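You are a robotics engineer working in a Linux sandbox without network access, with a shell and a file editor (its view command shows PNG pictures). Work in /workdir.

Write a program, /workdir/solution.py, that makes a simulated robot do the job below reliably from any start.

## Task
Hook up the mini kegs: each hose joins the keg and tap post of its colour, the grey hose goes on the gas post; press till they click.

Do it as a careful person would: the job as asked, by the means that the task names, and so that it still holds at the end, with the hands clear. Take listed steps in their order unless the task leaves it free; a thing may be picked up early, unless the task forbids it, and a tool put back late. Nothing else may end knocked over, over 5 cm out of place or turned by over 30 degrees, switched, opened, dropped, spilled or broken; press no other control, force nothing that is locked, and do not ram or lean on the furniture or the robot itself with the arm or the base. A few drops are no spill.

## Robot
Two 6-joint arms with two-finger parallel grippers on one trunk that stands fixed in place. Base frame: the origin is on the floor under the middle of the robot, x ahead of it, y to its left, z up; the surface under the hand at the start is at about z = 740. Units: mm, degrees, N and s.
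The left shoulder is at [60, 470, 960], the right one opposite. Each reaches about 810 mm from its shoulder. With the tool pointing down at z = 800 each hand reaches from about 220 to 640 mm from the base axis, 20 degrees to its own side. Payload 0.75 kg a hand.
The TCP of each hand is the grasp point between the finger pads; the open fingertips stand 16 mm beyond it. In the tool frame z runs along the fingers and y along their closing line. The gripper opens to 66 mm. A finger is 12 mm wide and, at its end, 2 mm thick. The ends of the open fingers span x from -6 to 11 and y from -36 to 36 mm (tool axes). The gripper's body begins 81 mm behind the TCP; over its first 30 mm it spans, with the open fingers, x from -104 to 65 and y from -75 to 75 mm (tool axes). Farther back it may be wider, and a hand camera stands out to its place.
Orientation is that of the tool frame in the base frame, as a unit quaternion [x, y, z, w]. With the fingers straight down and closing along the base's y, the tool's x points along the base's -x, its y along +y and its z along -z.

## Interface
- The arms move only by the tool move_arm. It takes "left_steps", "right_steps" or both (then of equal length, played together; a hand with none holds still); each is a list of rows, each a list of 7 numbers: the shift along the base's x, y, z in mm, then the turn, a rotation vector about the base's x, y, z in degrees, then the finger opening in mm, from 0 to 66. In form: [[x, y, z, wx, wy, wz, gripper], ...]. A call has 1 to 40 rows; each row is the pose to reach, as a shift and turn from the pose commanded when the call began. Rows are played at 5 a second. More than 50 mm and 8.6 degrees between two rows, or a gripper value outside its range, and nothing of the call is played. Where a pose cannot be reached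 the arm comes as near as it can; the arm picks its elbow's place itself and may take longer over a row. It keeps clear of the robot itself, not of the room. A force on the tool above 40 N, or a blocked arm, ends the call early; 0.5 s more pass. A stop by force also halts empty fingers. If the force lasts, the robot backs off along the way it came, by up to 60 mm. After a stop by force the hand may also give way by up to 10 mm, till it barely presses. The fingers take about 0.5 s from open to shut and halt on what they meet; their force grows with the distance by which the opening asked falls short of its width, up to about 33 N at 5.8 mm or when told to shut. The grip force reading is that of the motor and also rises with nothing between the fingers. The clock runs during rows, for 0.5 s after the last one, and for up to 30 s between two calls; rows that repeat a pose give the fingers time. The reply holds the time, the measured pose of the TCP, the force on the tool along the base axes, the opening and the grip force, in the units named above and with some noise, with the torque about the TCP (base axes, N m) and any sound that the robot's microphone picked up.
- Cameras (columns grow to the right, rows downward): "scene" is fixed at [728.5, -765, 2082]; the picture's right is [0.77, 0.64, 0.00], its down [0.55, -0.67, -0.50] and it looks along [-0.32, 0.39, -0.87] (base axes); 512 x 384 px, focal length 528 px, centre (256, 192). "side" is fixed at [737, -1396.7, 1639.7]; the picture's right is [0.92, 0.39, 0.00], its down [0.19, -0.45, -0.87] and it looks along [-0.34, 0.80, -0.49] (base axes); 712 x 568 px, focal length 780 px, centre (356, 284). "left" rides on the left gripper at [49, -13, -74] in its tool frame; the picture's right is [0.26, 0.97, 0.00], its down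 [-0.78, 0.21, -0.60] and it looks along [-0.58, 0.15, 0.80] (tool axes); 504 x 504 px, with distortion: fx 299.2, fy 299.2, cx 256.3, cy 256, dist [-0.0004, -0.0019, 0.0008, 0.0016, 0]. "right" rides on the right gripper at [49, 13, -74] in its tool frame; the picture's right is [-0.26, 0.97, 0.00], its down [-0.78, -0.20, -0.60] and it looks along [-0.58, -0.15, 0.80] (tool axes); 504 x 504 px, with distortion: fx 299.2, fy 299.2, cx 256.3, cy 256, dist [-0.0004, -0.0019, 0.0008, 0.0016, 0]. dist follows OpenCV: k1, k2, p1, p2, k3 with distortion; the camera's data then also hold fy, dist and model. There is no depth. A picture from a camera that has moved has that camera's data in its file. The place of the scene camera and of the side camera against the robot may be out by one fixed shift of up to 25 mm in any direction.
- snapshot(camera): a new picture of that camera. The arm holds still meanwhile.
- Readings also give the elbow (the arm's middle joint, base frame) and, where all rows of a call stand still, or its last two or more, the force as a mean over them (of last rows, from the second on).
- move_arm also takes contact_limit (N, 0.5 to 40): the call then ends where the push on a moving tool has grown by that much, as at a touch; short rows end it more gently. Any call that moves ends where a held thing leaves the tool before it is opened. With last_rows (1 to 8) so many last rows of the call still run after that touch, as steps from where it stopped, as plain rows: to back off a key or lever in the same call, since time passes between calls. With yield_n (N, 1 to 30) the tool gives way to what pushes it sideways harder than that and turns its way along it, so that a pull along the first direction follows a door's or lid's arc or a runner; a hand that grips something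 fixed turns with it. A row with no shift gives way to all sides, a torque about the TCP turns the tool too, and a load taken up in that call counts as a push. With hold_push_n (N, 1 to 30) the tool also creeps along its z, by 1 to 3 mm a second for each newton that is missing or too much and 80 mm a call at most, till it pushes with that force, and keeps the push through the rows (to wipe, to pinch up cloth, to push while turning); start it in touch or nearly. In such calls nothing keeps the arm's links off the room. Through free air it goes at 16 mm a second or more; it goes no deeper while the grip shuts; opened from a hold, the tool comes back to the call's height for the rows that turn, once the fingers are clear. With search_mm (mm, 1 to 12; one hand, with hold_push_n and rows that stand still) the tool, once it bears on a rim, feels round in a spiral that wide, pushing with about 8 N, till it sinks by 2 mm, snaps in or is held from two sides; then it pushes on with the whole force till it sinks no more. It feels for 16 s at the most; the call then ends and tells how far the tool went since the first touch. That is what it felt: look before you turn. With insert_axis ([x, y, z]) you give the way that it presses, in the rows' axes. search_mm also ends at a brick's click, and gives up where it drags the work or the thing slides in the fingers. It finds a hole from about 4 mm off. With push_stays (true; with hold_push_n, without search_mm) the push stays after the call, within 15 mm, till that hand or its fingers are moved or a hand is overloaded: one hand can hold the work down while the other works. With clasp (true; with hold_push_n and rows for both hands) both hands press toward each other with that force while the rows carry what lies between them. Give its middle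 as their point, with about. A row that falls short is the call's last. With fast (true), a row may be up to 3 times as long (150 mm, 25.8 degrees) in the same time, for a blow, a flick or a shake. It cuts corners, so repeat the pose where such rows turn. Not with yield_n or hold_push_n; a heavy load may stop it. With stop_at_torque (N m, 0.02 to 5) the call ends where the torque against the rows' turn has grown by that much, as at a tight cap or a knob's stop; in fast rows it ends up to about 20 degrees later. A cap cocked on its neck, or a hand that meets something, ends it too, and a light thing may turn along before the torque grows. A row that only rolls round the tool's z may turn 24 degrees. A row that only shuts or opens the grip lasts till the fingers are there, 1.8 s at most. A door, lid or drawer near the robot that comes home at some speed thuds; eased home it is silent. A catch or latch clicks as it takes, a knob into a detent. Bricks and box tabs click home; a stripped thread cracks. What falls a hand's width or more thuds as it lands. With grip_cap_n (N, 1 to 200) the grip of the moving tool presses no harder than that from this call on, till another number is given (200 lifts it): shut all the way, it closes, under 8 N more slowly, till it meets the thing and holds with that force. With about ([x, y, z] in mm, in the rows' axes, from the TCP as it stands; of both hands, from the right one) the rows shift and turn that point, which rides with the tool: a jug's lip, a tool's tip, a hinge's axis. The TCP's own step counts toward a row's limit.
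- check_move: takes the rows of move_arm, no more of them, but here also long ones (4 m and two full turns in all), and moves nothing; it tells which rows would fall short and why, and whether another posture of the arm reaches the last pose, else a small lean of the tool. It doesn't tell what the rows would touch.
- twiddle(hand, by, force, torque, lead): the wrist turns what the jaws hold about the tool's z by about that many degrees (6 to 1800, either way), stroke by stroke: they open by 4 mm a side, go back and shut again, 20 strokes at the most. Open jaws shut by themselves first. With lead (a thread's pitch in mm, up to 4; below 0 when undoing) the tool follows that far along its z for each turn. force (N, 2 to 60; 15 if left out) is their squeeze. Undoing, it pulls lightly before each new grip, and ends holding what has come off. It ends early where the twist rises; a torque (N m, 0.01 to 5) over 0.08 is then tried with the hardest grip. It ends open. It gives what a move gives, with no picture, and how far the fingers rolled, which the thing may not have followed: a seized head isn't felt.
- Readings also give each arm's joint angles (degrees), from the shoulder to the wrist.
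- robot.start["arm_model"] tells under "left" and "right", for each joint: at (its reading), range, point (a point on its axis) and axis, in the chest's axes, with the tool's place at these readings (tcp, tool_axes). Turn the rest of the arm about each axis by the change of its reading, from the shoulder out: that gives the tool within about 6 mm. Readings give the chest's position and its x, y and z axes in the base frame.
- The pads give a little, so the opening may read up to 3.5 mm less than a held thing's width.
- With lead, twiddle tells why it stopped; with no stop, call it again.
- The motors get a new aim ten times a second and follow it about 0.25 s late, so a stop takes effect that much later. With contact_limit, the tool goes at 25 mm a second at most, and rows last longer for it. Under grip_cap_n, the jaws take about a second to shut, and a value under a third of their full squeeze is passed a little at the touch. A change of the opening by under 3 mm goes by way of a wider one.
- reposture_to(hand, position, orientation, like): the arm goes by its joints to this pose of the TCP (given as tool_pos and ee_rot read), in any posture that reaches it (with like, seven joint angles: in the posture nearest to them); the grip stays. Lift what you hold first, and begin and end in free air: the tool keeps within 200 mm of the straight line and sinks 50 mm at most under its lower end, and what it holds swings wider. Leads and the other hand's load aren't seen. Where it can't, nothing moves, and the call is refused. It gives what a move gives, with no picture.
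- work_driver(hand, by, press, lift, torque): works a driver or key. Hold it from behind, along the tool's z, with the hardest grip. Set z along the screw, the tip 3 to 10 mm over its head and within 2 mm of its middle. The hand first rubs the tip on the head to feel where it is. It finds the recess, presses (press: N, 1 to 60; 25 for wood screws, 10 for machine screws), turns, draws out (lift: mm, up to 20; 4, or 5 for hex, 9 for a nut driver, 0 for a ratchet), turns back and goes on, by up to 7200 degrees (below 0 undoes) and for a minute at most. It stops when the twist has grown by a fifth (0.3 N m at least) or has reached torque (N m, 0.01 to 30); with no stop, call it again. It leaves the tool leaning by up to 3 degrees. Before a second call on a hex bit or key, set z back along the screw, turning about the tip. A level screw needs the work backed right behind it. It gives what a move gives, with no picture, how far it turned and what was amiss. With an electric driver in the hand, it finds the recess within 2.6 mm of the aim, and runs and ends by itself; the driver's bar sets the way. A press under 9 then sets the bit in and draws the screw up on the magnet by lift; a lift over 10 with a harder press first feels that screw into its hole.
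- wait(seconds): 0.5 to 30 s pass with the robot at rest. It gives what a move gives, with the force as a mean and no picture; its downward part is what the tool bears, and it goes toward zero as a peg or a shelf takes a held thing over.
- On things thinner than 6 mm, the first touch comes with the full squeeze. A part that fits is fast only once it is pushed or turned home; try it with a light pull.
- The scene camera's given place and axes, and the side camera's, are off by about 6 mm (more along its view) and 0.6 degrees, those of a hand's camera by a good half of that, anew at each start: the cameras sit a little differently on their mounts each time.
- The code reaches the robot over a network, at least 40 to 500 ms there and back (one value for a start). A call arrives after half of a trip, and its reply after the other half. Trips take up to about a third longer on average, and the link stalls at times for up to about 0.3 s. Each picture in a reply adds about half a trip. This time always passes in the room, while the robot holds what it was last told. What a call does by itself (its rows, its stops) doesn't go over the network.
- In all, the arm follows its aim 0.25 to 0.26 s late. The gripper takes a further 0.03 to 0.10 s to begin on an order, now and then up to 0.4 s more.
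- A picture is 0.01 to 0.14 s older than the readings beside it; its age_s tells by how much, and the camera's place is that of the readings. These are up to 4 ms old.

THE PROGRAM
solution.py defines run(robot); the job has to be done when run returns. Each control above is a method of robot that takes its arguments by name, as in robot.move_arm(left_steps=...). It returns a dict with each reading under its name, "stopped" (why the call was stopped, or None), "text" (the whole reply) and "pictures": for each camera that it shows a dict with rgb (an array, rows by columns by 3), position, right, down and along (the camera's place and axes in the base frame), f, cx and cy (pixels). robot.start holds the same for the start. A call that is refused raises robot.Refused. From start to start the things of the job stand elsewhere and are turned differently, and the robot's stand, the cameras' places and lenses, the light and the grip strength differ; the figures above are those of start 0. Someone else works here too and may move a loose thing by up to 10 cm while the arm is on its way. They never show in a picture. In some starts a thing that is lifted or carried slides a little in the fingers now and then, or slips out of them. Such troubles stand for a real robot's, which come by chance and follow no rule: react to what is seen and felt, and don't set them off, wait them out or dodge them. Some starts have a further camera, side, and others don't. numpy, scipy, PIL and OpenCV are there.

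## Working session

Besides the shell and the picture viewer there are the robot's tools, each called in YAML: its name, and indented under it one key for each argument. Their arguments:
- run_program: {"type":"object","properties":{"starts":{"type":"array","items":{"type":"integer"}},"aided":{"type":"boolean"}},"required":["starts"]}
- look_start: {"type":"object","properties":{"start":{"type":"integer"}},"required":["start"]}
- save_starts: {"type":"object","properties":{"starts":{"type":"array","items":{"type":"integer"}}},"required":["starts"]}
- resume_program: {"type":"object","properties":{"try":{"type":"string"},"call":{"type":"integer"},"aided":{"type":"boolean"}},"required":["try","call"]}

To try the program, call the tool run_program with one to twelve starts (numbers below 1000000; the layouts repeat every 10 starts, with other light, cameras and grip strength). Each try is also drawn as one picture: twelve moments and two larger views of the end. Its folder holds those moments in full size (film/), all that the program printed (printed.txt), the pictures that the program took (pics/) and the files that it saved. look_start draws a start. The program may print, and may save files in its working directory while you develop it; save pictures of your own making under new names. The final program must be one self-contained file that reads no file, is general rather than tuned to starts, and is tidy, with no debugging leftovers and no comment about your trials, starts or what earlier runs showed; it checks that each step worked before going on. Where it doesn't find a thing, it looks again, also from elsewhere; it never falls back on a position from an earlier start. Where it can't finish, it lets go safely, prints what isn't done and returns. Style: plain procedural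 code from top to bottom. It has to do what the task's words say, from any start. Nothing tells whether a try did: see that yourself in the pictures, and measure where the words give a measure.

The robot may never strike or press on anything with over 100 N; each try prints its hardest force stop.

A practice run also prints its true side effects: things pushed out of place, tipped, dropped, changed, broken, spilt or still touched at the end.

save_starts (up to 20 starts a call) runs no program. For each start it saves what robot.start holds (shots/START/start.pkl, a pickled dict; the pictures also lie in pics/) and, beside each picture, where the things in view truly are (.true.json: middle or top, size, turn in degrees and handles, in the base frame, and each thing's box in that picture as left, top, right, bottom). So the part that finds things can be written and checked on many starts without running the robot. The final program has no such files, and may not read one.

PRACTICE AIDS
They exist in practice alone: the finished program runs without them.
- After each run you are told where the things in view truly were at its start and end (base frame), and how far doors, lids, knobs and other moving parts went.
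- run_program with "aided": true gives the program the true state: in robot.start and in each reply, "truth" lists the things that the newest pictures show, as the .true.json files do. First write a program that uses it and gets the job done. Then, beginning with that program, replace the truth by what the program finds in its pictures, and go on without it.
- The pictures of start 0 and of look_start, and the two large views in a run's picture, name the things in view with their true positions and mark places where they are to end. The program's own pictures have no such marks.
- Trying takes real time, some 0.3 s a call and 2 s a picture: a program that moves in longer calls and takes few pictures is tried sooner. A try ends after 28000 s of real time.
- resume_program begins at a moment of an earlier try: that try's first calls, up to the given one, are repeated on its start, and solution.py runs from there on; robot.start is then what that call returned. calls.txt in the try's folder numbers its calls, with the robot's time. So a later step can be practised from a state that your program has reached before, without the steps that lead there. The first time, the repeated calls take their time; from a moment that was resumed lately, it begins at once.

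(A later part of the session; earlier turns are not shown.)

```bash
cd /workdir; cat src/p3_find.py src/p4_plugs.py
```

```text
# ---------------------------------------------------------------- finding posts and plugs

COLOURS = ('red', 'yellow', 'blue', 'grey')
# Parts as (foot, top, radius) along the axis: a plug from its mouth, a post from the top of its ring.
COLLAR, BODY, CAP = (0.0, 13.0, 14.2), (13.0, 42.5, 11.5), (42.5, 45.0, 9.0)
RING, NIPPLE = (-4.0, 0.0, 13.0), (0.0, 20.0, 6.6)
BARB_HEIGHT = 32.0
PAD = np.array([3.0, 0.0, 10.0])  # where the fingers bear best, in the tool frame


def colour_maps(view):
    """How well each pixel fits each of the COLOURS, and whether it is clear of the fingers."""
    if 'maps' not in view:
        rgb = cv2.GaussianBlur(view['rgb'].astype(np.float32), (0, 0), 0.6)
        hue, saturation, value = cv2.split(cv2.cvtColor(rgb / 255, cv2.COLOR_RGB2HSV))
        lit = ramp(value, 0.1, 0.2)
        red = ramp(np.abs(wrap(hue - 355)), 24, 14) * ramp(saturation, 0.2, 0.38) * lit
        blue = ramp(np.abs(hue - 219), 26, 15) * ramp(saturation, 0.15, 0.32) * lit
        warm, golden = cv2.split(-np.diff(np.log(rgb + 4), axis=2))
        wood = (np.abs(warm - 0.25) < 0.12) & (np.abs(golden - 0.42) < 0.18)
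        tint = golden - 1.6 * warm
        tint -= np.median(np.append(tint[wood], 0))
        yellow = ramp(tint, 0.1, 0.26) * ramp(golden, 0.42, 0.6) * ramp(warm, -0.15, -0.05) * lit
        grey = ramp(saturation, 0.3, 0.16) * ramp(value, 0.26, 0.38) * (1 - blue) * (1 - red)
        clear = np.ones(hue.shape, np.uint8)
        for side in (-1, 1):
            corners = project(view, finger_corners(side, view['opening'], 70).reshape(8, 3) @ view['tool'][1].T + view['tool'][0])
            cv2.fillConvexPoly(clear, cv2.convexHull(corners.astype(np.int32)), 0)
        clear = cv2.erode(clear, np.ones((7, 7)), borderValue=0)
        view['maps'] = np.array([red, yellow, blue, grey], np.float32) * clear
        view['clear'] = clear.astype(np.float32)
    return view['maps'], view['clear']


def disc(width):
    return cv2.getStructuringElement(cv2.MORPH_ELLIPSE, (width, width))


def annulus(inner, outer, step):
    reach = np.arange(-int(outer / step) - 1, int(outer / step) + 2) * step
    radius = np.hypot(*np.meshgrid(reach, reach))
    shape = ramp(outer - radius, -step / 2, step / 2) * ramp(radius - inner, -step / 2, step / 2)
    return (shape / shape.sum()).astype(np.float32)


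def level_colours(views, grid):
    """Mean colour fit at the points of a level grid, over the views that look down on them."""
    total, weights = 0.0, 0.15
    for view in views:
        maps, clear = colour_maps(view)
        pixels, sight = project(view, grid), view['camera'][0] - grid
        distance = np.linalg.norm(sight, axis=-1)
        weight = (ramp(sight[..., 2] / distance, 0.35, 0.8) * np.minimum(1, 280 / distance) ** 2).astype(np.float32)
        total = total + sample(cv2.merge(list(maps)), pixels) * weight[..., None]
        weights = weights + sample(clear, pixels) * weight
    return total / weights[..., None]


def round_spots(layers, inner, outer, step):
    """How much each place looks like a filled ring of these radii with nothing of its colour around it."""
    return (cv2.filter2D(layers, -1, annulus(inner, outer, step))
            - cv2.filter2D(layers, -1, annulus(outer + 2.5, outer + 7, step)))


def across(axis):
    x, y, z = axis
    first = unit(np.array([y, -x, 0] if abs(z) < 0.7 else [0, z, -y]))
    return first, np.array([[0, -z, y], [z, 0, -x], [-y, x, 0]]) @ first


def rims(place, axis, part, margin=0.0):
    """Points on both end circles of a cylindrical part."""
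    first, second = across(axis)
    angles = np.linspace(0, 2 * np.pi, 60, endpoint=False)[:, None]
    circle = (part[2] + margin) * (np.cos(angles) * first + np.sin(angles) * second)
    return np.concatenate([place + axis * part[0] + circle, place + axis * part[1] + circle])


def outline_edges(view, colour, place, axis, part, hiders, reach):
    """Outward normals of a coloured part's outline, and how far along each the picture has its edge."""
    angles = np.linspace(0, 2 * np.pi, 48, endpoint=False)
    normals = np.stack([np.cos(angles), np.sin(angles)], 1)
    corners = project(view, rims(place, axis, part))
    points = corners[np.argmax(normals @ corners.T, 1)]
    steps = np.arange(-reach - 3, reach + 3.1, 0.5)
    lines = points[:, None] + normals[:, None] * steps[:, None]
    maps, clear = colour_maps(view)
    usable = sample(clear, lines)[:, [len(steps) // 2 - 6, len(steps) // 2 + 6]].min(1) > 0.99
    for hider in hiders:
        hull = cv2.convexHull(project(view, hider).astype(np.float32))
        usable &= np.array([cv2.pointPolygonTest(hull, tuple(map(float, p)), False) < 0 for p in points])
    sideways = normals[:, None, ::-1] * [1, -1]
    profile = sum(sample(view['rgb'], lines + k * sideways).astype(float) for k in (-1, 0, 1)) / 3
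    fit = sample(maps[COLOURS.index(colour)], lines)
    slope = np.linalg.norm(profile[:, 8:-4] - profile[:, 4:-8], axis=2)
    drop = np.maximum(fit[:, 1:-11], fit[:, 3:-9]) * (1.15 - np.minimum(fit[:, 11:-1], fit[:, 9:-3]))
    peak = np.zeros(slope.shape, bool)
    peak[:, 1:-1] = (slope[:, 1:-1] >= slope[:, :-2]) & (slope[:, 1:-1] > slope[:, 2:])
    merit = peak * np.minimum(slope, 45) * drop * np.exp(-0.5 * (steps[6:-6] / reach) ** 2)
    best, row = np.clip(np.argmax(merit, 1), 1, slope.shape[1] - 2), np.arange(len(points))
    before, at, after = slope[row, best - 1], slope[row, best], slope[row, best + 1]
    offset = steps[6:-6][best] + 0.25 * (before - after) / np.minimum(before - 2 * at + after, -1e-6)
    found = usable & (merit[row, best] > 5)
    return normals[found], (np.sum(normals * points, 1) + offset)[found], usable.sum()


def fit_outlines(views, colour, place, axis, parts, hiders, spread, reach=4.0):
    """Move and tip a round thing till the outlines of its coloured parts lie on the pictures' edges.

    `spread` says how far it may be off (three shifts, two tilts), `hiders(view, place, axis, part)` gives the
    solids that may cover a part. Returns its place, its axis and the share of the visible outline that fits.
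    """
    first, second = across(axis)
    values, edges = np.zeros(5), []

    def moved(trial):
        tipped = unit(axis + np.radians(trial[3]) * first + np.radians(trial[4]) * second)
        return place + trial[:3] + 22 * (axis - tipped), tipped

    def residuals(trial):
        corners = {part: rims(*moved(trial), part) for part in parts}
        return np.concatenate([np.zeros(1)] + [(np.max(normals @ project(view, corners[part]).T, 1) - seen) / max(1, zoom / 2)
                                               for view, part, zoom, normals, seen, _ in edges])

    for width in (reach, reach / 2, 0.8, 0.5):
        now, edges = moved(values), []
        for view in views:
            zoom = view['focal'][0] / np.linalg.norm(now[0] - view['camera'][0])
            edges += [(view, part, zoom, *outline_edges(view, colour, *now, part, hiders(view, *now, part), round(1.5 + width * zoom)))
                      for part in parts]
        values = robust_fit(residuals, np.zeros(5), np.array(spread) / 3, [2 + 2 * width, 1 + width, 0.5 + width / 2], values)
    visible = sum(edge[-1] for edge in edges)
    return *moved(values), (np.sum(np.abs(residuals(values)) < 1.5) - 1) / max(visible, 20)


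def seeing(views, point, farthest=420.0):
    """The views that show a point clear of the fingers, from near enough."""
    return [view for view in views if np.linalg.norm(view['camera'][0] - point) < farthest
            and sample(colour_maps(view)[1], project(view, point[None]))[0] > 0.9]


def fit_post(views, colour, place, spread=(6, 6, 6), reach=4.0, covers=()):
    place, _, quality = fit_outlines(seeing(views, place), colour, place, UP, [RING],
                                     lambda view, p, a, part: [rims(p, a, NIPPLE, 1.0), *covers], (*spread, 1e-3, 1e-3), reach)
    return place, quality


def find_posts(views):
    """The top middle of each post's ring, by (kind, colour); the kegs' posts are the high ones."""
    heights = np.arange(TABLE + 58, TABLE + 200, 4.0)
    grids = np.array([level_grid((440, 660), (-560, 560), height, 2.5) for height in heights])
    spots = np.array([round_spots(level_colours(views, grid), 6, 13, 2.5) for grid in grids])
    posts = {}
    for kind, colours in (('keg', ('red', 'blue', 'yellow')), ('tap', ('red', 'blue', 'yellow', 'grey'))):
        zone = (grids[..., 2] > TABLE + 130) == (kind == 'keg')
        for colour in colours:
            if colour == 'yellow' and (kind, 'red') in posts and (kind, 'blue') in posts:
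                offsets, row = grids - posts[kind, 'red'], unit(posts[kind, 'blue'] - posts[kind, 'red'])
                zone &= (np.linalg.norm(np.cross(offsets, row), axis=-1) < 10) & (np.abs(offsets @ row) < 300)
            left = spots[..., COLOURS.index(colour)] * zone
            for _ in range(4):
                spot, likeness = grids[np.unravel_index(np.argmax(left), left.shape)].astype(float), left.max()
                place, quality = fit_post(views, colour, spot)
                if likeness > 0.1 and quality > 0.35:
                    posts[kind, colour] = place
                    break
                left[np.linalg.norm(grids - spot, axis=-1) < 20] = 0
    return posts


def part_pattern(part):
    """Where a coloured part of a plug, and the rim around it, show when seen from 0, 10 ... 180 degrees off its axis."""
    u, v = np.meshgrid(*[np.linspace(-1.6, 1.6, 65) * part[2]] * 2, indexing='ij')
    middle, patterns = (part[0] + part[1]) / 2, []
    for angle in np.radians(np.arange(0, 181, 10)):
        label = np.zeros(u.shape)
        for foot, top, radius in (COLLAR, BODY, CAP)[::1 if angle < np.pi / 2 else -1]:
            bulge = np.sqrt(np.maximum(radius ** 2 - v ** 2, 0)) * abs(np.cos(angle))
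            label[(np.abs(v) < radius) & (u > (foot - middle) * np.sin(angle) - bulge)
                  & (u < (top - middle) * np.sin(angle) + bulge)] = radius
        own = (label == part[2]).astype(np.float32)
        rim = cv2.dilate(own, disc(17)) * np.isin(label, (0, BODY[2]))
        patterns.append([cv2.resize(layer, (13, 13), interpolation=cv2.INTER_AREA).ravel() for layer in (own, rim)])
    return np.stack([u[2::5, 2::5].ravel(), v[2::5, 2::5].ravel()], 1).astype(np.float32), np.array(patterns)


PATTERNS = {part: part_pattern(part) for part in (COLLAR, CAP)}


def plug_scores(views, colour, places, axes):
    """How well plugs of a colour at these places and with these axes explain the pictures, up to 1."""
    total, weights = 0.0, 0.0
    for part, (spots, patterns) in PATTERNS.items():
        middles = places + axes * (part[0] + part[1]) / 2
        for view in views:
            sight = view['camera'][0] - middles
            distance = np.linalg.norm(sight, axis=1, keepdims=True)
            sideways = unit(np.cross(sight, axes) + 1e-6)
            steps = np.stack([np.cross(sideways, sight / distance), sideways], 1)
            centre = project(view, middles)[:, None].astype(np.float32)
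            pixels = centre + spots @ (project(view, middles[:, None] + steps).astype(np.float32) - centre)
            maps, clear = colour_maps(view)
            angle = np.degrees(np.arccos(np.clip(np.sum(sight / distance * axes, 1), -1, 1)))
            pattern = patterns[np.rint(angle / 10).astype(int)]
            fit = np.einsum('nkp,np->nk', pattern, sample(maps[COLOURS.index(colour)], pixels))
            seen = np.einsum('nkp,np->nk', pattern, sample(clear, pixels))
            weight = np.sqrt(seen[:, 0]) * part[2] * np.minimum(1.5, 280 / distance[:, 0])
            total = total + weight * (fit[:, 0] / (seen[:, 0] + 0.5) - fit[:, 1] / (seen[:, 1] + 0.5))
            weights = weights + weight
    return total / (weights + 15)


def hunt(score, places, axes, shift, tip):
    """The best of these plug poses, improved by random steps that begin with the size of `shift` and `tip`."""
    dice = np.random.default_rng(0)
    for size in (1.0, 0.7, 0.45, 0.25):
        best = np.argsort(-score(places, axes))[np.arange(96) % 6]
        steps = dice.normal(size=(2, 96, 3)) * size * (np.arange(96) >= 6)[:, None]
        middles = places[best] + 22 * axes[best] + steps[0] * shift
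        axes = unit(axes[best] + steps[1] * np.radians(tip))
        places = middles - 22 * axes
    scores = score(places, axes)
    return places[np.argmax(scores)], axes[np.argmax(scores)], scores.max()


def plug_hiders(view, place, axis, part):
    faces_cap = (view['camera'][0] - place - axis * part[1]) @ axis > 0
    return [rims(place, axis, BODY, 0.7)] if faces_cap == (part is COLLAR) else []


def fit_plug(views, colour, place, axis, spread, reach=3.0):
    return fit_outlines(views, colour, place, axis, [CAP, COLLAR], plug_hiders, spread, reach)


def underside(places, axes):
    """The height of the lowest point of plugs."""
    lean = np.linalg.norm(axes[..., :2], axis=-1)
    return places[..., 2] + np.minimum(-COLLAR[2] * lean, BODY[1] * axes[..., 2] - BODY[2] * lean)


def find_barb(views, colour, place, axis):
    """The direction of a plug's barb, a bright and streaky stem at which the hose begins, and how sure it is."""
    first, second = across(axis)
    angles = np.radians(np.arange(0, 360, 4.0))[:, None]
    ways = np.cos(angles) * first + np.sin(angles) * second
    stems = place + axis * BARB_HEIGHT + ways[:, None] * np.array([17, 21, 25, 29, 32, 38, 40])[:, None]
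    offsets = np.array([-7, -3.6, -2.4, -1.2, 0, 1.2, 2.4, 3.6, 7])[:, None]
    total, weights = 0.0, 0.2
    for view in views:
        sight = view['camera'][0] - stems[:, 0]
        pixels = project(view, stems[:, :, None] + unit(np.cross(sight, ways))[:, None, None] * offsets)
        maps, clear = colour_maps(view)
        light = np.log(sample(view['rgb'], pixels[:, :5]) + 10.0)
        white = light.min(3).mean(1)
        cues = [ramp(white[:, 2:7].max(1) - white[:, [0, 8]].max(1), 0, 0.8),
                ramp(np.abs(np.diff(light.mean((1, 3))[:, 1:8], 2)).mean(1), 0, 0.25),
                sample(maps[COLOURS.index(colour)], pixels[:, 5:, 3:6]).mean((1, 2)),
                sample(maps[:3].max(0), pixels[:, :5, 3:6]).mean((1, 2))]
        weight = sample(clear, pixels[..., 4, :]).min(1) * np.minimum(2, 280 / np.linalg.norm(sight, axis=1)) ** 2
        total, weights = total + weight * np.array(cues), weights + weight
    bright, streaky, hose, coloured = total / weights
    scores = (bright + 0.05) * (streaky + 0.05) * (hose + 0.5) * (1.1 - coloured)
    scores *= ramp(stems[:, 4, 2], TABLE - 6, TABLE) + 1e-3
    best = np.argmax(scores)
    return unit((np.maximum(scores - 0.6 * scores[best], 0) * (ways @ ways[best] > 0.9)) @ ways), scores[best]


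def middle(plug):
    return plug['place'] + 22 * plug['axis']


def gap(plug, other):
    return np.linalg.norm(middle(plug) - middle(other))


def plug_near(views, colour, spot, solids):
    """The plug that fits best near a patch of its colour, which may be its cap or its collar."""
    views = [view for view in seeing(views, spot, 480) if clearance(np.linspace(spot, view['camera'][0], 40), solids) > 0]
    views = sorted(views, key=lambda view: np.linalg.norm(view['camera'][0] - spot))[:4]
    if not views:
        return None
    axes = np.array([rot_z(azimuth) @ rot_y(tilt) @ UP for tilt in (3, 22, 45, 70, 92) for azimuth in range(0, 360, 20)] * 2)
    places = spot - axes * np.repeat([44, 6.5], len(axes) // 2)[:, None]
    places[:, 2] += np.maximum(TABLE - underside(places, axes), 0 if spot[2] > TABLE + 50 else -100)

    def score(places, axes):
        height = underside(places, axes) - TABLE
        return plug_scores(views, colour, places, axes) - 0.1 * ramp(height, 6, 25) - 0.4 * ramp(height, -2, -15)

    place, axis, likeness = hunt(score, places, axes, 4.0, 10.0)
    if likeness < 0.2:
        return None
    place, axis, quality = fit_plug(views, colour, place, axis, (5, 5, 5, 12, 12))
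    barb, sure = find_barb(views, colour, place, axis)
    merit = likeness * quality * (0.7 + 0.3 * ramp(sure, 0.03, 0.2)) * ramp(place[0], 200, 240)
    merit *= 0.6 if len(views) < 2 else 1.0
    return dict(colour=colour, place=place, axis=axis, barb=barb, views=views, merit=merit)


def find_plugs(views, wanted, solids, y_range=(-640, 640)):
    """The loose plugs in some views, at most as many of each colour as `wanted` says."""
    grids = np.array([level_grid((210, 660), y_range, TABLE + height, 2.5) for height in (16, 44)])
    spots = np.array([round_spots(level_colours(views, grid), -5, 9, 2.5) for grid in grids])
    plugs = []
    for colour, count in wanted.items():
        left, found, tries = spots[..., COLOURS.index(colour)], [], 0
        while left.max() > 0.08 and tries < count + 4 and sum(plug['merit'] > 0.35 for plug in found) < count:
            spot = grids[np.unravel_index(np.argmax(left), left.shape)].astype(float)
            left[np.linalg.norm(grids - spot, axis=-1) < 20] = 0
            if clearance(spot[None], solids) < 4:
                continue
            plug, tries = plug_near(views, colour, spot, solids), tries + 1
            if plug and plug['merit'] > 0.13 and clearance(middle(plug)[None], solids) > 4:
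                if all(plug['merit'] > other['merit'] or gap(plug, other) > 30 for other in found):
                    found = [other for other in found if gap(plug, other) > 30] + [plug]
                if plug['merit'] > 0.35:
                    left[np.linalg.norm(grids - middle(plug), axis=-1) < 36] = 0
        plugs += sorted(found, key=lambda plug: -plug['merit'])[:count]
    return plugs


def fit_in_hand(view, held):
    """Where a plug that may have slid or swung sits between the fingers, in the tool frame; None if not seen."""
    colour_maps(view)
    (place, axes), camera = view['tool'], view['camera']
    views = [dict(view, camera=(axes.T @ (camera[0] - place), axes.T @ camera[1]))]
    trials = [(rot_y(swing), slide) for swing in range(-120, 121, 10) for slide in range(-16, 17, 4)]
    places = np.array([PAD + swing @ (held['place'] + slide * held['axis'] - PAD) for swing, slide in trials])

    def score(places, axes):
        return plug_scores(views, held['colour'], places, axes) + 0.2 * ramp(axes @ held['axis'], 0, 1)

    place, axis, _ = hunt(score, places, np.array([swing @ held['axis'] for swing, _ in trials]),
                          np.array([2.5, 0.7, 2.5]), np.array([5, 2, 5]))
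    moved = fit_plug(views, held['colour'], place, axis, (5, 2, 5, 5, 8))
    stayed = fit_plug(views, held['colour'], held['place'], held['axis'], (1.5, 1, 1.5, 1.5, 2), 1.5)
    place, axis, quality = moved if moved[2] > stayed[2] + 0.2 else stayed
    barb = turn(np.degrees(np.cross(held['axis'], axis))) @ held['barb']
    return dict(held, place=place, axis=axis, barb=unit(barb - (barb @ axis) * axis), quality=quality) if quality > 0.4 else None


def hose_maps(view):
    """How well each pixel fits a hose of each colour: patches too wide for a hose are left out."""
    if 'hoses' not in view:
        maps = cv2.merge(list(colour_maps(view)[0]))
        wide = cv2.morphologyEx(cv2.morphologyEx(maps, cv2.MORPH_CLOSE, np.ones((3, 3))), cv2.MORPH_OPEN, disc(19))
        view['hoses'] = cv2.dilate(maps * (1 - cv2.dilate(wide, disc(7))), disc(3))
    return view['hoses']


def find_hoses(views, low, high, solids, step=3.0):
    """Points within a box at which the views agree on a hose, and the index of each one's colour."""
    grid = np.stack(np.meshgrid(*[np.arange(a, b, step, dtype=np.float32) for a, b in zip(low, high)]), -1).reshape(-1, 3)
    votes, voters = 0.0, 0.0
    for view in views:
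        pixels = project(view, grid, [part.astype(np.float32) for part in view['camera']])
        votes, voters = votes + sample(hose_maps(view), pixels), voters + sample(view['clear'], pixels)
    found = np.flatnonzero(votes.max(1) > np.maximum(1.5, 0.72 * voters))
    found = found[clearances(grid[found], solids) > 3]
    return grid[found].astype(float), np.argmax(votes[found], 1)
```

```bash
cd /workdir; cat src/p5_plan.py
```

```text
# ---------------------------------------------------------------- keeping clear
# A solid is a box with a rounded rim: its middle, its axes, its half sizes and the radius added around its z.

def rod(foot, axis, length, radius):
    return np.array([*(foot + axis * length / 2), *across(axis)[0], *across(axis)[1], *axis, 0, 0, length / 2, radius])


def block(centre, axes, half):
    return np.array([*centre, *axes.T.ravel(), half[0] - 8, half[1] - 8, half[2], 8])


def clearances(points, solids):
    """The distance of each point from the nearest of some solids; below zero where it lies within one."""
    axes = solids[:, 3:12].reshape(-1, 3, 3)
    local = np.abs(axes @ points.T - axes @ solids[:, :3, None]) - solids[:, 12:15, None]
    side = np.sqrt(np.maximum(local[:, 0], 0) ** 2 + np.maximum(local[:, 1], 0) ** 2) - solids[:, 15:]
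    outside = np.sqrt(np.maximum(side, 0) ** 2 + np.maximum(local[:, 2], 0) ** 2)
    return np.min(outside + np.minimum(np.maximum(side, local[:, 2]), 0), axis=0)


def clearance(points, solids):
    return clearances(points, solids).min()


def row_axes(posts):
    """Level axes of the row of posts: away from the robot, from the taps to the kegs, up."""
    return rot_z(heading(posts['keg', 'blue'] - posts['tap', 'grey']) - 90)


def fixed_solids(posts):
    """Kegs, manifold, posts and gas bottle, placed by the posts, and the robot's own platform."""
    axes, flat = row_axes(posts), np.array([1, 1, 0])
    taps = np.array([place for (kind, _), place in posts.items() if kind == 'tap']) * flat + TABLE * UP
    kegs = np.array([place for (kind, _), place in posts.items() if kind == 'keg']) * flat + TABLE * UP
    length = np.ptp(taps @ axes[:, 1]) / 2 + 42
    bottle = posts['tap', 'grey'] * flat + TABLE * UP + axes @ [47, -116, 0]
    return np.array([block(taps.mean(0) + 35 * UP, axes, (25, length, 35)), rod(bottle, UP, 125, 38), rod(bottle, UP, 215, 24),
                     block([0, 0, TABLE + 115], np.eye(3), (205, 600, 28))]
                    + [rod(keg, UP, height, radius) for keg in kegs for height, radius in ((118, 56), (135, 46), (166, 33))]
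                    + [rod(place - 15 * UP, UP, 15, RING[2]) for place in posts.values()]
                    + [rod(place, UP, NIPPLE[1], NIPPLE[2]) for place in posts.values()])


def plug_solids(plug):
    """A plug's barb with the start of its hose, its collar and its body."""
    return np.array([rod(plug['place'] + BARB_HEIGHT * plug['axis'], plug['barb'], 40, 4),
                     rod(plug['place'], plug['axis'], COLLAR[1], COLLAR[2]), rod(plug['place'], plug['axis'], CAP[1], BODY[2])])


def box_points(low, high, step=22.0):
    grid = np.stack(np.meshgrid(*[np.linspace(a, b, int((b - a) / step) + 2) for a, b in zip(low, high)]), -1).reshape(-1, 3)
    return grid[np.any((grid == low) | (grid == high), axis=1)]


def finger_points(opening):
    corners = np.array([finger_corners(side, opening, length)[1] for side in (-1, 1) for length in (0, 5, 11, 18, 26, 36, 48, 62, 78)])
    return np.concatenate([corners, (corners + corners[:, [1, 0, 3, 2]])[:, ::2] / 2], 1).reshape(-1, 3)


# The hand behind its fingers: rail, camera, bracket and motor.
HAND = np.concatenate([box_points((-20, -75, -100), (20, 75, -75)), box_points((40, -32, -95), (62, 32, -72)),
                       box_points((-104, -30, -140), (-45, 30, -100), 35), box_points((-40, -30, -200), (25, 30, -110), 45)])
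OPENING = 45.0
FINGERS = finger_points(OPENING)


def arm_points(arm, q, pose):
    """Points on the hand behind its fingers and on the underside of the forearm."""
    wrist = pose[0] - arm['tool'] * pose[1][:, 2]
    elbow = arm['shoulder'] + arm['upper'] * (rot_z(arm['sign'] * q[0]) @ rot_y(q[1] + arm['crank']))[:, 2]
    return np.concatenate([pose[0] + HAND @ pose[1].T, np.linspace(wrist, elbow, 10)[:7] - 35 * UP])


def retreat(pose, distance):
    """The pose from which the fingers come down on a plug, and to which they leave it."""
    return pose[0] + distance * unit(UP - pose[1][:, 2]), pose[1]


def pose_cost(arm, pose, solids):
    """How awkward it is to bring the open fingers to a pose; infinite if out of reach or if anything is in the way."""
    joints, above = joints_for(arm, pose), joints_for(arm, retreat(pose, 60))
    if joints is None or above is None:
        return np.inf
    body, fingers = arm_points(arm, joints, pose), pose[0] + FINGERS @ pose[1].T
    lift = retreat(pose, 1)[0] - pose[0]
    near = solids[np.linalg.norm(solids[:, :2] - pose[0][:2], axis=1) < 330]
    room = min(body[:, 2].min() - TABLE, clearance(np.concatenate([body, body + 55 * lift]), solids))
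    tight = clearance(np.concatenate([fingers, fingers + 20 * lift, fingers + 45 * lift]), near) if len(near) else 99
    low = fingers[:, 2].min() - TABLE
    if room < 5 or tight < 1 or low < 0.5:
        return np.inf
    bend = min(joints[2], above[2]) - arm['crank']
    return (3 * ramp(room, 22, 5) ** 2 + 3 * ramp(tight, 9, 1) ** 2 + ramp(low, 5, 0) + 2 * ramp(bend, 45, 16) ** 2
            + ramp(joints[4], 35, 14) + 0.5 * ramp(abs(joints[5]), 90, 170) + 1.5 * ramp(abs(joints[3]), 35, 150))


# ---------------------------------------------------------------- choosing what to do

# Ways to hold a plug: how far above its mouth, the lean of the fingers against its axis, and what that costs.
HOLDS = [(24, -20, 0.5), (23, 0, 0.0), (24, 15, 0.0), (25, 30, 0.1), (25, 45, 0.3), (25, 58, 1.0),
         (9, 45, 2.0), (8, 55, 2.2), (7, 70, 2.6), (7, 90, 3.0), (7, -90, 3.5), (7, -70, 3.5), (8, -55, 3.5), (9, -45, 3.5)]
STAND_COST = 3.0
HOSE_LENGTH = 595.0


def is_upright(plug):
    return plug['axis'][2] > 0.8


def grasp_pose(plug, grasp):
    """The tool pose of a grasp, and how the plug then sits in the tool frame."""
    height, lean, azimuth, side = grasp
    first = plug['barb'] if is_upright(plug) else unit(plug['axis'] * plug['axis'][2] - UP)
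    frame = np.array([first, np.cross(plug['axis'], first), plug['axis']]).T @ rot_z(azimuth)
    level = frame @ rot_y(180 - lean)
    axes = turn(frame[:, 0] * side) @ level
    held = dict(colour=plug['colour'], axis=level.T @ plug['axis'], barb=level.T @ plug['barb'],
                width=2 * (BODY if height > COLLAR[1] else COLLAR)[2])
    held['place'] = PAD - height * held['axis']
    return (plug['place'] + (height + abs(side) / 8) * plug['axis'] - axes @ PAD, axes), held


def grasp_cost(work, pose, held):
    """A grasp should leave the barb free, and differ from those that have failed."""
    if pose[1][2, 2] > -0.4:
        return np.inf
    shut = FINGERS - np.sign(FINGERS) * [0, (OPENING - held['width']) / 2, 0]
    coming = FINGERS + 12 * (retreat(pose, 1)[0] - pose[0]) @ pose[1]
    room = clearance(np.concatenate([shut, (shut + FINGERS) / 2, FINGERS, coming]), plug_solids(held)[:1])
    failures = sum(np.linalg.norm(pose[0] - place) < 25 and np.trace(pose[1].T @ axes) > 2.8 for place, axes in work['failed'])
    return 2 * ramp(room, 8, 0) ** 2 + 1.5 * failures if room > 0.5 else np.inf


def upright_pose(held, spot, azimuth):
    """The tool pose that stands a held plug on a spot with its barb towards `azimuth`."""
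    axes = rot_z(azimuth) @ np.array([held['barb'], np.cross(held['axis'], held['barb']), held['axis']])
    return spot - axes @ held['place'], axes


def obstacles(work, without=None):
    plugs = [plug for plug in [*work['plugs'], *work['seated'].values()] if plug is not without]
    return np.concatenate([work['fixed'], *map(plug_solids, plugs)])


def without_post(solids, post):
    return solids[(np.linalg.norm(solids[:, :2] - post[:2], axis=1) > 8) | (solids[:, 2] < post[2] - 12)]


def barb_cost(work, key, barb):
    """A hose should leave its post to the front, and keep off the posts that are still free."""
    end = work['posts'][key] + 55 * barb
    free = [place for other, place in work['posts'].items() if other != key and other not in work['seated']]
    return (1.2 * ramp(barb @ row_axes(work['posts'])[:, 0], -1, 0.8) ** 1.5
            + sum(2 * ramp(np.linalg.norm((end - place)[:2]), 60, 30) for place in free))


def best_seat(work, arm, held, key, memo):
    """The cost of the best way to put a held plug on a post, and the barb's azimuth for it."""
    post, solids = work['posts'][key], without_post(obstacles(work), work['posts'][key])
    offset = heading(upright_pose(held, post, 0)[1][:, 1])
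    hold = (arm['hand'], key, *np.round([*held['place'], *held['axis']], 2))
    if hold not in memo:
        memo[hold] = [(way, pose_cost(arm, upright_pose(held, post, way - offset), solids)) for way in range(0, 360, 15)]
    return min([(cost + barb_cost(work, key, towards(way - offset)), way - offset) for way, cost in memo[hold] if cost < np.inf],
               default=(np.inf, 0))


def post_for(work, plug):
    """The post that a loose plug belongs on: of a hose's two plugs, the one further along the row goes to the keg."""
    free = [key for key in work['posts'] if key[1] == plug['colour'] and key not in work['seated']]
    twins = [other for other in work['plugs'] if other['colour'] == plug['colour'] and other is not plug]
    if len(free) == 2 and twins:
        return 'keg' if (middle(plug) - middle(twins[0])) @ row_axes(work['posts'])[:, 1] > 0 else 'tap', plug['colour']
    return min(free, key=lambda key: np.linalg.norm(work['posts'][key] - middle(plug)))


def other_ends(work, plug):
    """The middle of the plug at the other end of a plug's hose, in a list that is empty if there is none."""
    return [middle(other) for other in [*work['plugs'], *work['seated'].values()]
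            if other['colour'] == plug['colour'] and other is not plug]


def drag_cost(ends, spot):
    """The cost of taking a plug so far that its hose drags the other end along."""
    return sum(4 * ramp(np.linalg.norm(end - spot), 470, 620) for end in ends)


def hose_ends(work, colour, loose):
    """Where the ends of a hose are while only these plugs are still loose."""
    ends = {key: place for key, place in work['posts'].items() if key[1] == colour}
    return ends | {post_for(work, plug): middle(plug) for plug in loose if plug['colour'] == colour}


def covering(work, plug, loose, spot):
    """How surely a plug's hose sweeps or covers a spot when the plug goes to its post, from 0 to 1."""
    key = post_for(work, plug)
    post, ends = work['posts'][key], hose_ends(work, plug['colour'], loose)
    last = sum(other['colour'] == plug['colour'] for other in loose) == 1
    slack = HOSE_LENGTH - max(np.linalg.norm(end - post) for other, end in ends.items() if other != key) if last else 0
    swept = np.array([post, *ends.values()], np.float32)[:, :2].copy()
    return ramp(cv2.pointPolygonTest(swept, (float(spot[0]), float(spot[1])), True) + 0.2 * slack, -50, 0)


def order_costs(work, loose, memo):
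    """For each loose plug, the least that the hoses disturb each other in all if it is the next to be connected."""
    state = tuple(map(id, loose))
    if state not in memo:
        memo[state] = []
        for plug in loose:
            key, others = post_for(work, plug), [other for other in loose if other['colour'] != plug['colour']]
            ends = [end for other, end in hose_ends(work, plug['colour'], loose).items() if other != key]
            hoses = [spot for colour in {other['colour'] for other in others}
                     for spot in np.linspace(*hose_ends(work, colour, loose).values(), 5)[1:4]]
            memo[state].append(sum(3 * covering(work, plug, loose, middle(other)) for other in others)
                               + sum(0.3 * covering(work, plug, loose, spot) for spot in hoses) + drag_cost(ends, work['posts'][key])
                               + min(order_costs(work, [other for other in loose if other is not plug], memo), default=0))
    return memo[state]


def in_the_way(work, spot):
    """How surely one of the drink hoses will sweep or cover a spot."""
    loose = [plug for plug in work['plugs'] if plug['colour'] != 'grey']
    return max([covering(work, plug, state, spot) for plug in loose for state in (loose, [plug])], default=0)


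def free_spots(work, plug, key):
    """Open places on the table where a plug can be stood for a better grasp, best first, each with its cost."""
    post, axes = work['posts'][key], row_axes(work['posts'])
    spots = (post * [1, 1, 0] + TABLE * UP) + level_grid((-190, -120), (-300, 301), 0, 20).reshape(-1, 3) @ axes.T
    others = [other for other in work['plugs'] if other is not plug]
    hoses = sum(level_colours(plug['views'], (spots + 3 * UP + 12 * towards(angle))[None].astype(np.float32))[0].max(1)
                for angle in range(0, 360, 45))
    costs = [np.linalg.norm(spot - plug['place']) / 200 + np.linalg.norm((spot - post)[:2]) / 300 + drag_cost(other_ends(work, plug), spot)
             + sum(6 * ramp(np.linalg.norm((middle(other) + 15 * other['barb'] - spot)[:2]), 95, 45) for other in others)
             + (6 * in_the_way(work, spot) if plug['colour'] == 'grey' else 0) + 3 * ramp(spot[0], 345, 300)
             for spot in spots] + np.minimum(hoses, 1.5)
    return [(costs[k], spots[k]) for k in np.argsort(costs)[[0, 2, 5, 9, 14, 20, 30, 45]]]


def in_room(held, pose):
    """A held plug in the base frame, for a given tool pose."""
    return dict(held, place=pose[0] + pose[1] @ held['place'], axis=pose[1] @ held['axis'], barb=pose[1] @ held['barb'])


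def best_stand(work, arm, held, plug, key, spots):
    """The cost and the tool pose of the best way to put a held plug down: upright if it can be, else lying."""
    solids, best = obstacles(work, plug), (np.inf, None)
    shoulder = work['arms']['left' if key[0] == 'keg' else 'right']['shoulder']
    lean = np.degrees(np.arctan2(-held['axis'][0], -held['axis'][2]))
    for cost, spot in spots:
        inward = heading(unit(shoulder - spot) - 0.5 * row_axes(work['posts'])[:, 0])
        ways = [(extra, upright_pose(held, spot + 2 * UP, inward + change))
                for change, extra in ((0, 0), (-30, 0.3), (30, 0.3), (180, 1), (-60, 1.2), (60, 1.2), (150, 1.4), (210, 1.4))]
        for change in (0, -35, 35, -70, 70):
            axes = leaning(inward + change + 180 * (lean < 0), np.clip(lean - np.copysign(90, lean), -25, 35))
            lying = in_room(held, (np.zeros(3), axes))
            lowest = min(underside(lying['place'], lying['axis']), (FINGERS @ axes.T)[:, 2].min() - 3)
            ways.append((9 + abs(change) / 50, (spot + (2 - lowest) * UP, axes)))
        for extra, pose in ways:
            if cost + extra < best[0]:
                best = min(best, (cost + extra + pose_cost(arm, pose, solids), pose), key=lambda way: way[0])
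    return best


def plan_plug(work, plug, key, limit, may_seat):
    """The cheapest job under `limit` that takes a plug to its post, or to a better place on the table; else None."""
    solids, memo, picks, best = obstacles(work, plug), {}, [], None
    sides = [(0, 0.0), (-12, 0.7), (12, 0.7), (-24, 2.2), (24, 2.2)]
    holds = sorted((cost + extra, height, lean, side) for height, lean, cost in HOLDS for side, extra in sides
                   if side == 0 or is_upright(plug) and height > COLLAR[1])
    for base, height, lean, side in holds:
        for azimuth in range(0, 360, 15) if base < limit else ():
            grasp = (height, lean, azimuth, side)
            pose, held = grasp_pose(plug, grasp)
            own = base + grasp_cost(work, pose, held)
            for arm in work['arms'].values():
                cost = own + pose_cost(arm, pose, solids) if own < limit else np.inf
                if cost < limit:
                    picks.append(dict(cost=cost, arm=arm, grasp=grasp, held=held, plug=plug, key=key))
                    cost += best_seat(work, arm, held, key, memo)[0] if may_seat else 2 + STAND_COST
                if cost < limit:
                    best, limit = dict(picks[-1], cost=cost, stand=False), cost
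    best = best if may_seat else None
    extra = STAND_COST + 2 * work['stood'].count(key)
    picks = [pick for pick in sorted(picks, key=lambda pick: pick['cost']) if pick['cost'] + extra < limit]
    spots = free_spots(work, plug, key) if picks else []
    for pick in picks[:12]:
        if pick['cost'] + extra < limit:
            cost = pick['cost'] + extra + 0.5 * best_stand(work, pick['arm'], pick['held'], plug, key, spots)[0]
            if cost < limit:
                best, limit = dict(pick, cost=cost, stand=True), cost
    return best


def choose_job(work):
    """What to do next: the plug whose hose disturbs the others least. The gas comes last, but may be set aside early."""
    drinks = [plug for plug in work['plugs'] if plug['colour'] != 'grey']
    costs = order_costs(work, drinks, {})
    queue = [(2 * (cost - min(costs)), plug, True) for cost, plug in zip(costs, drinks)]
    for plug in work['plugs']:
        if plug['colour'] == 'grey' and not drinks:
            queue.append((0.0, plug, True))
        elif plug['colour'] == 'grey' and (in_the_way(work, middle(plug)) > 0.6 or min(gap(plug, other) for other in drinks) < 60):
            queue.append((-7.0, plug, False))
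    best, limit = None, 60.0
    for rank, plug, may_seat in sorted(queue, key=lambda entry: entry[0]):
        job = plan_plug(work, plug, post_for(work, plug), limit - rank, may_seat)
        if job:
            best, limit = job, rank + job['cost']
    return best
```

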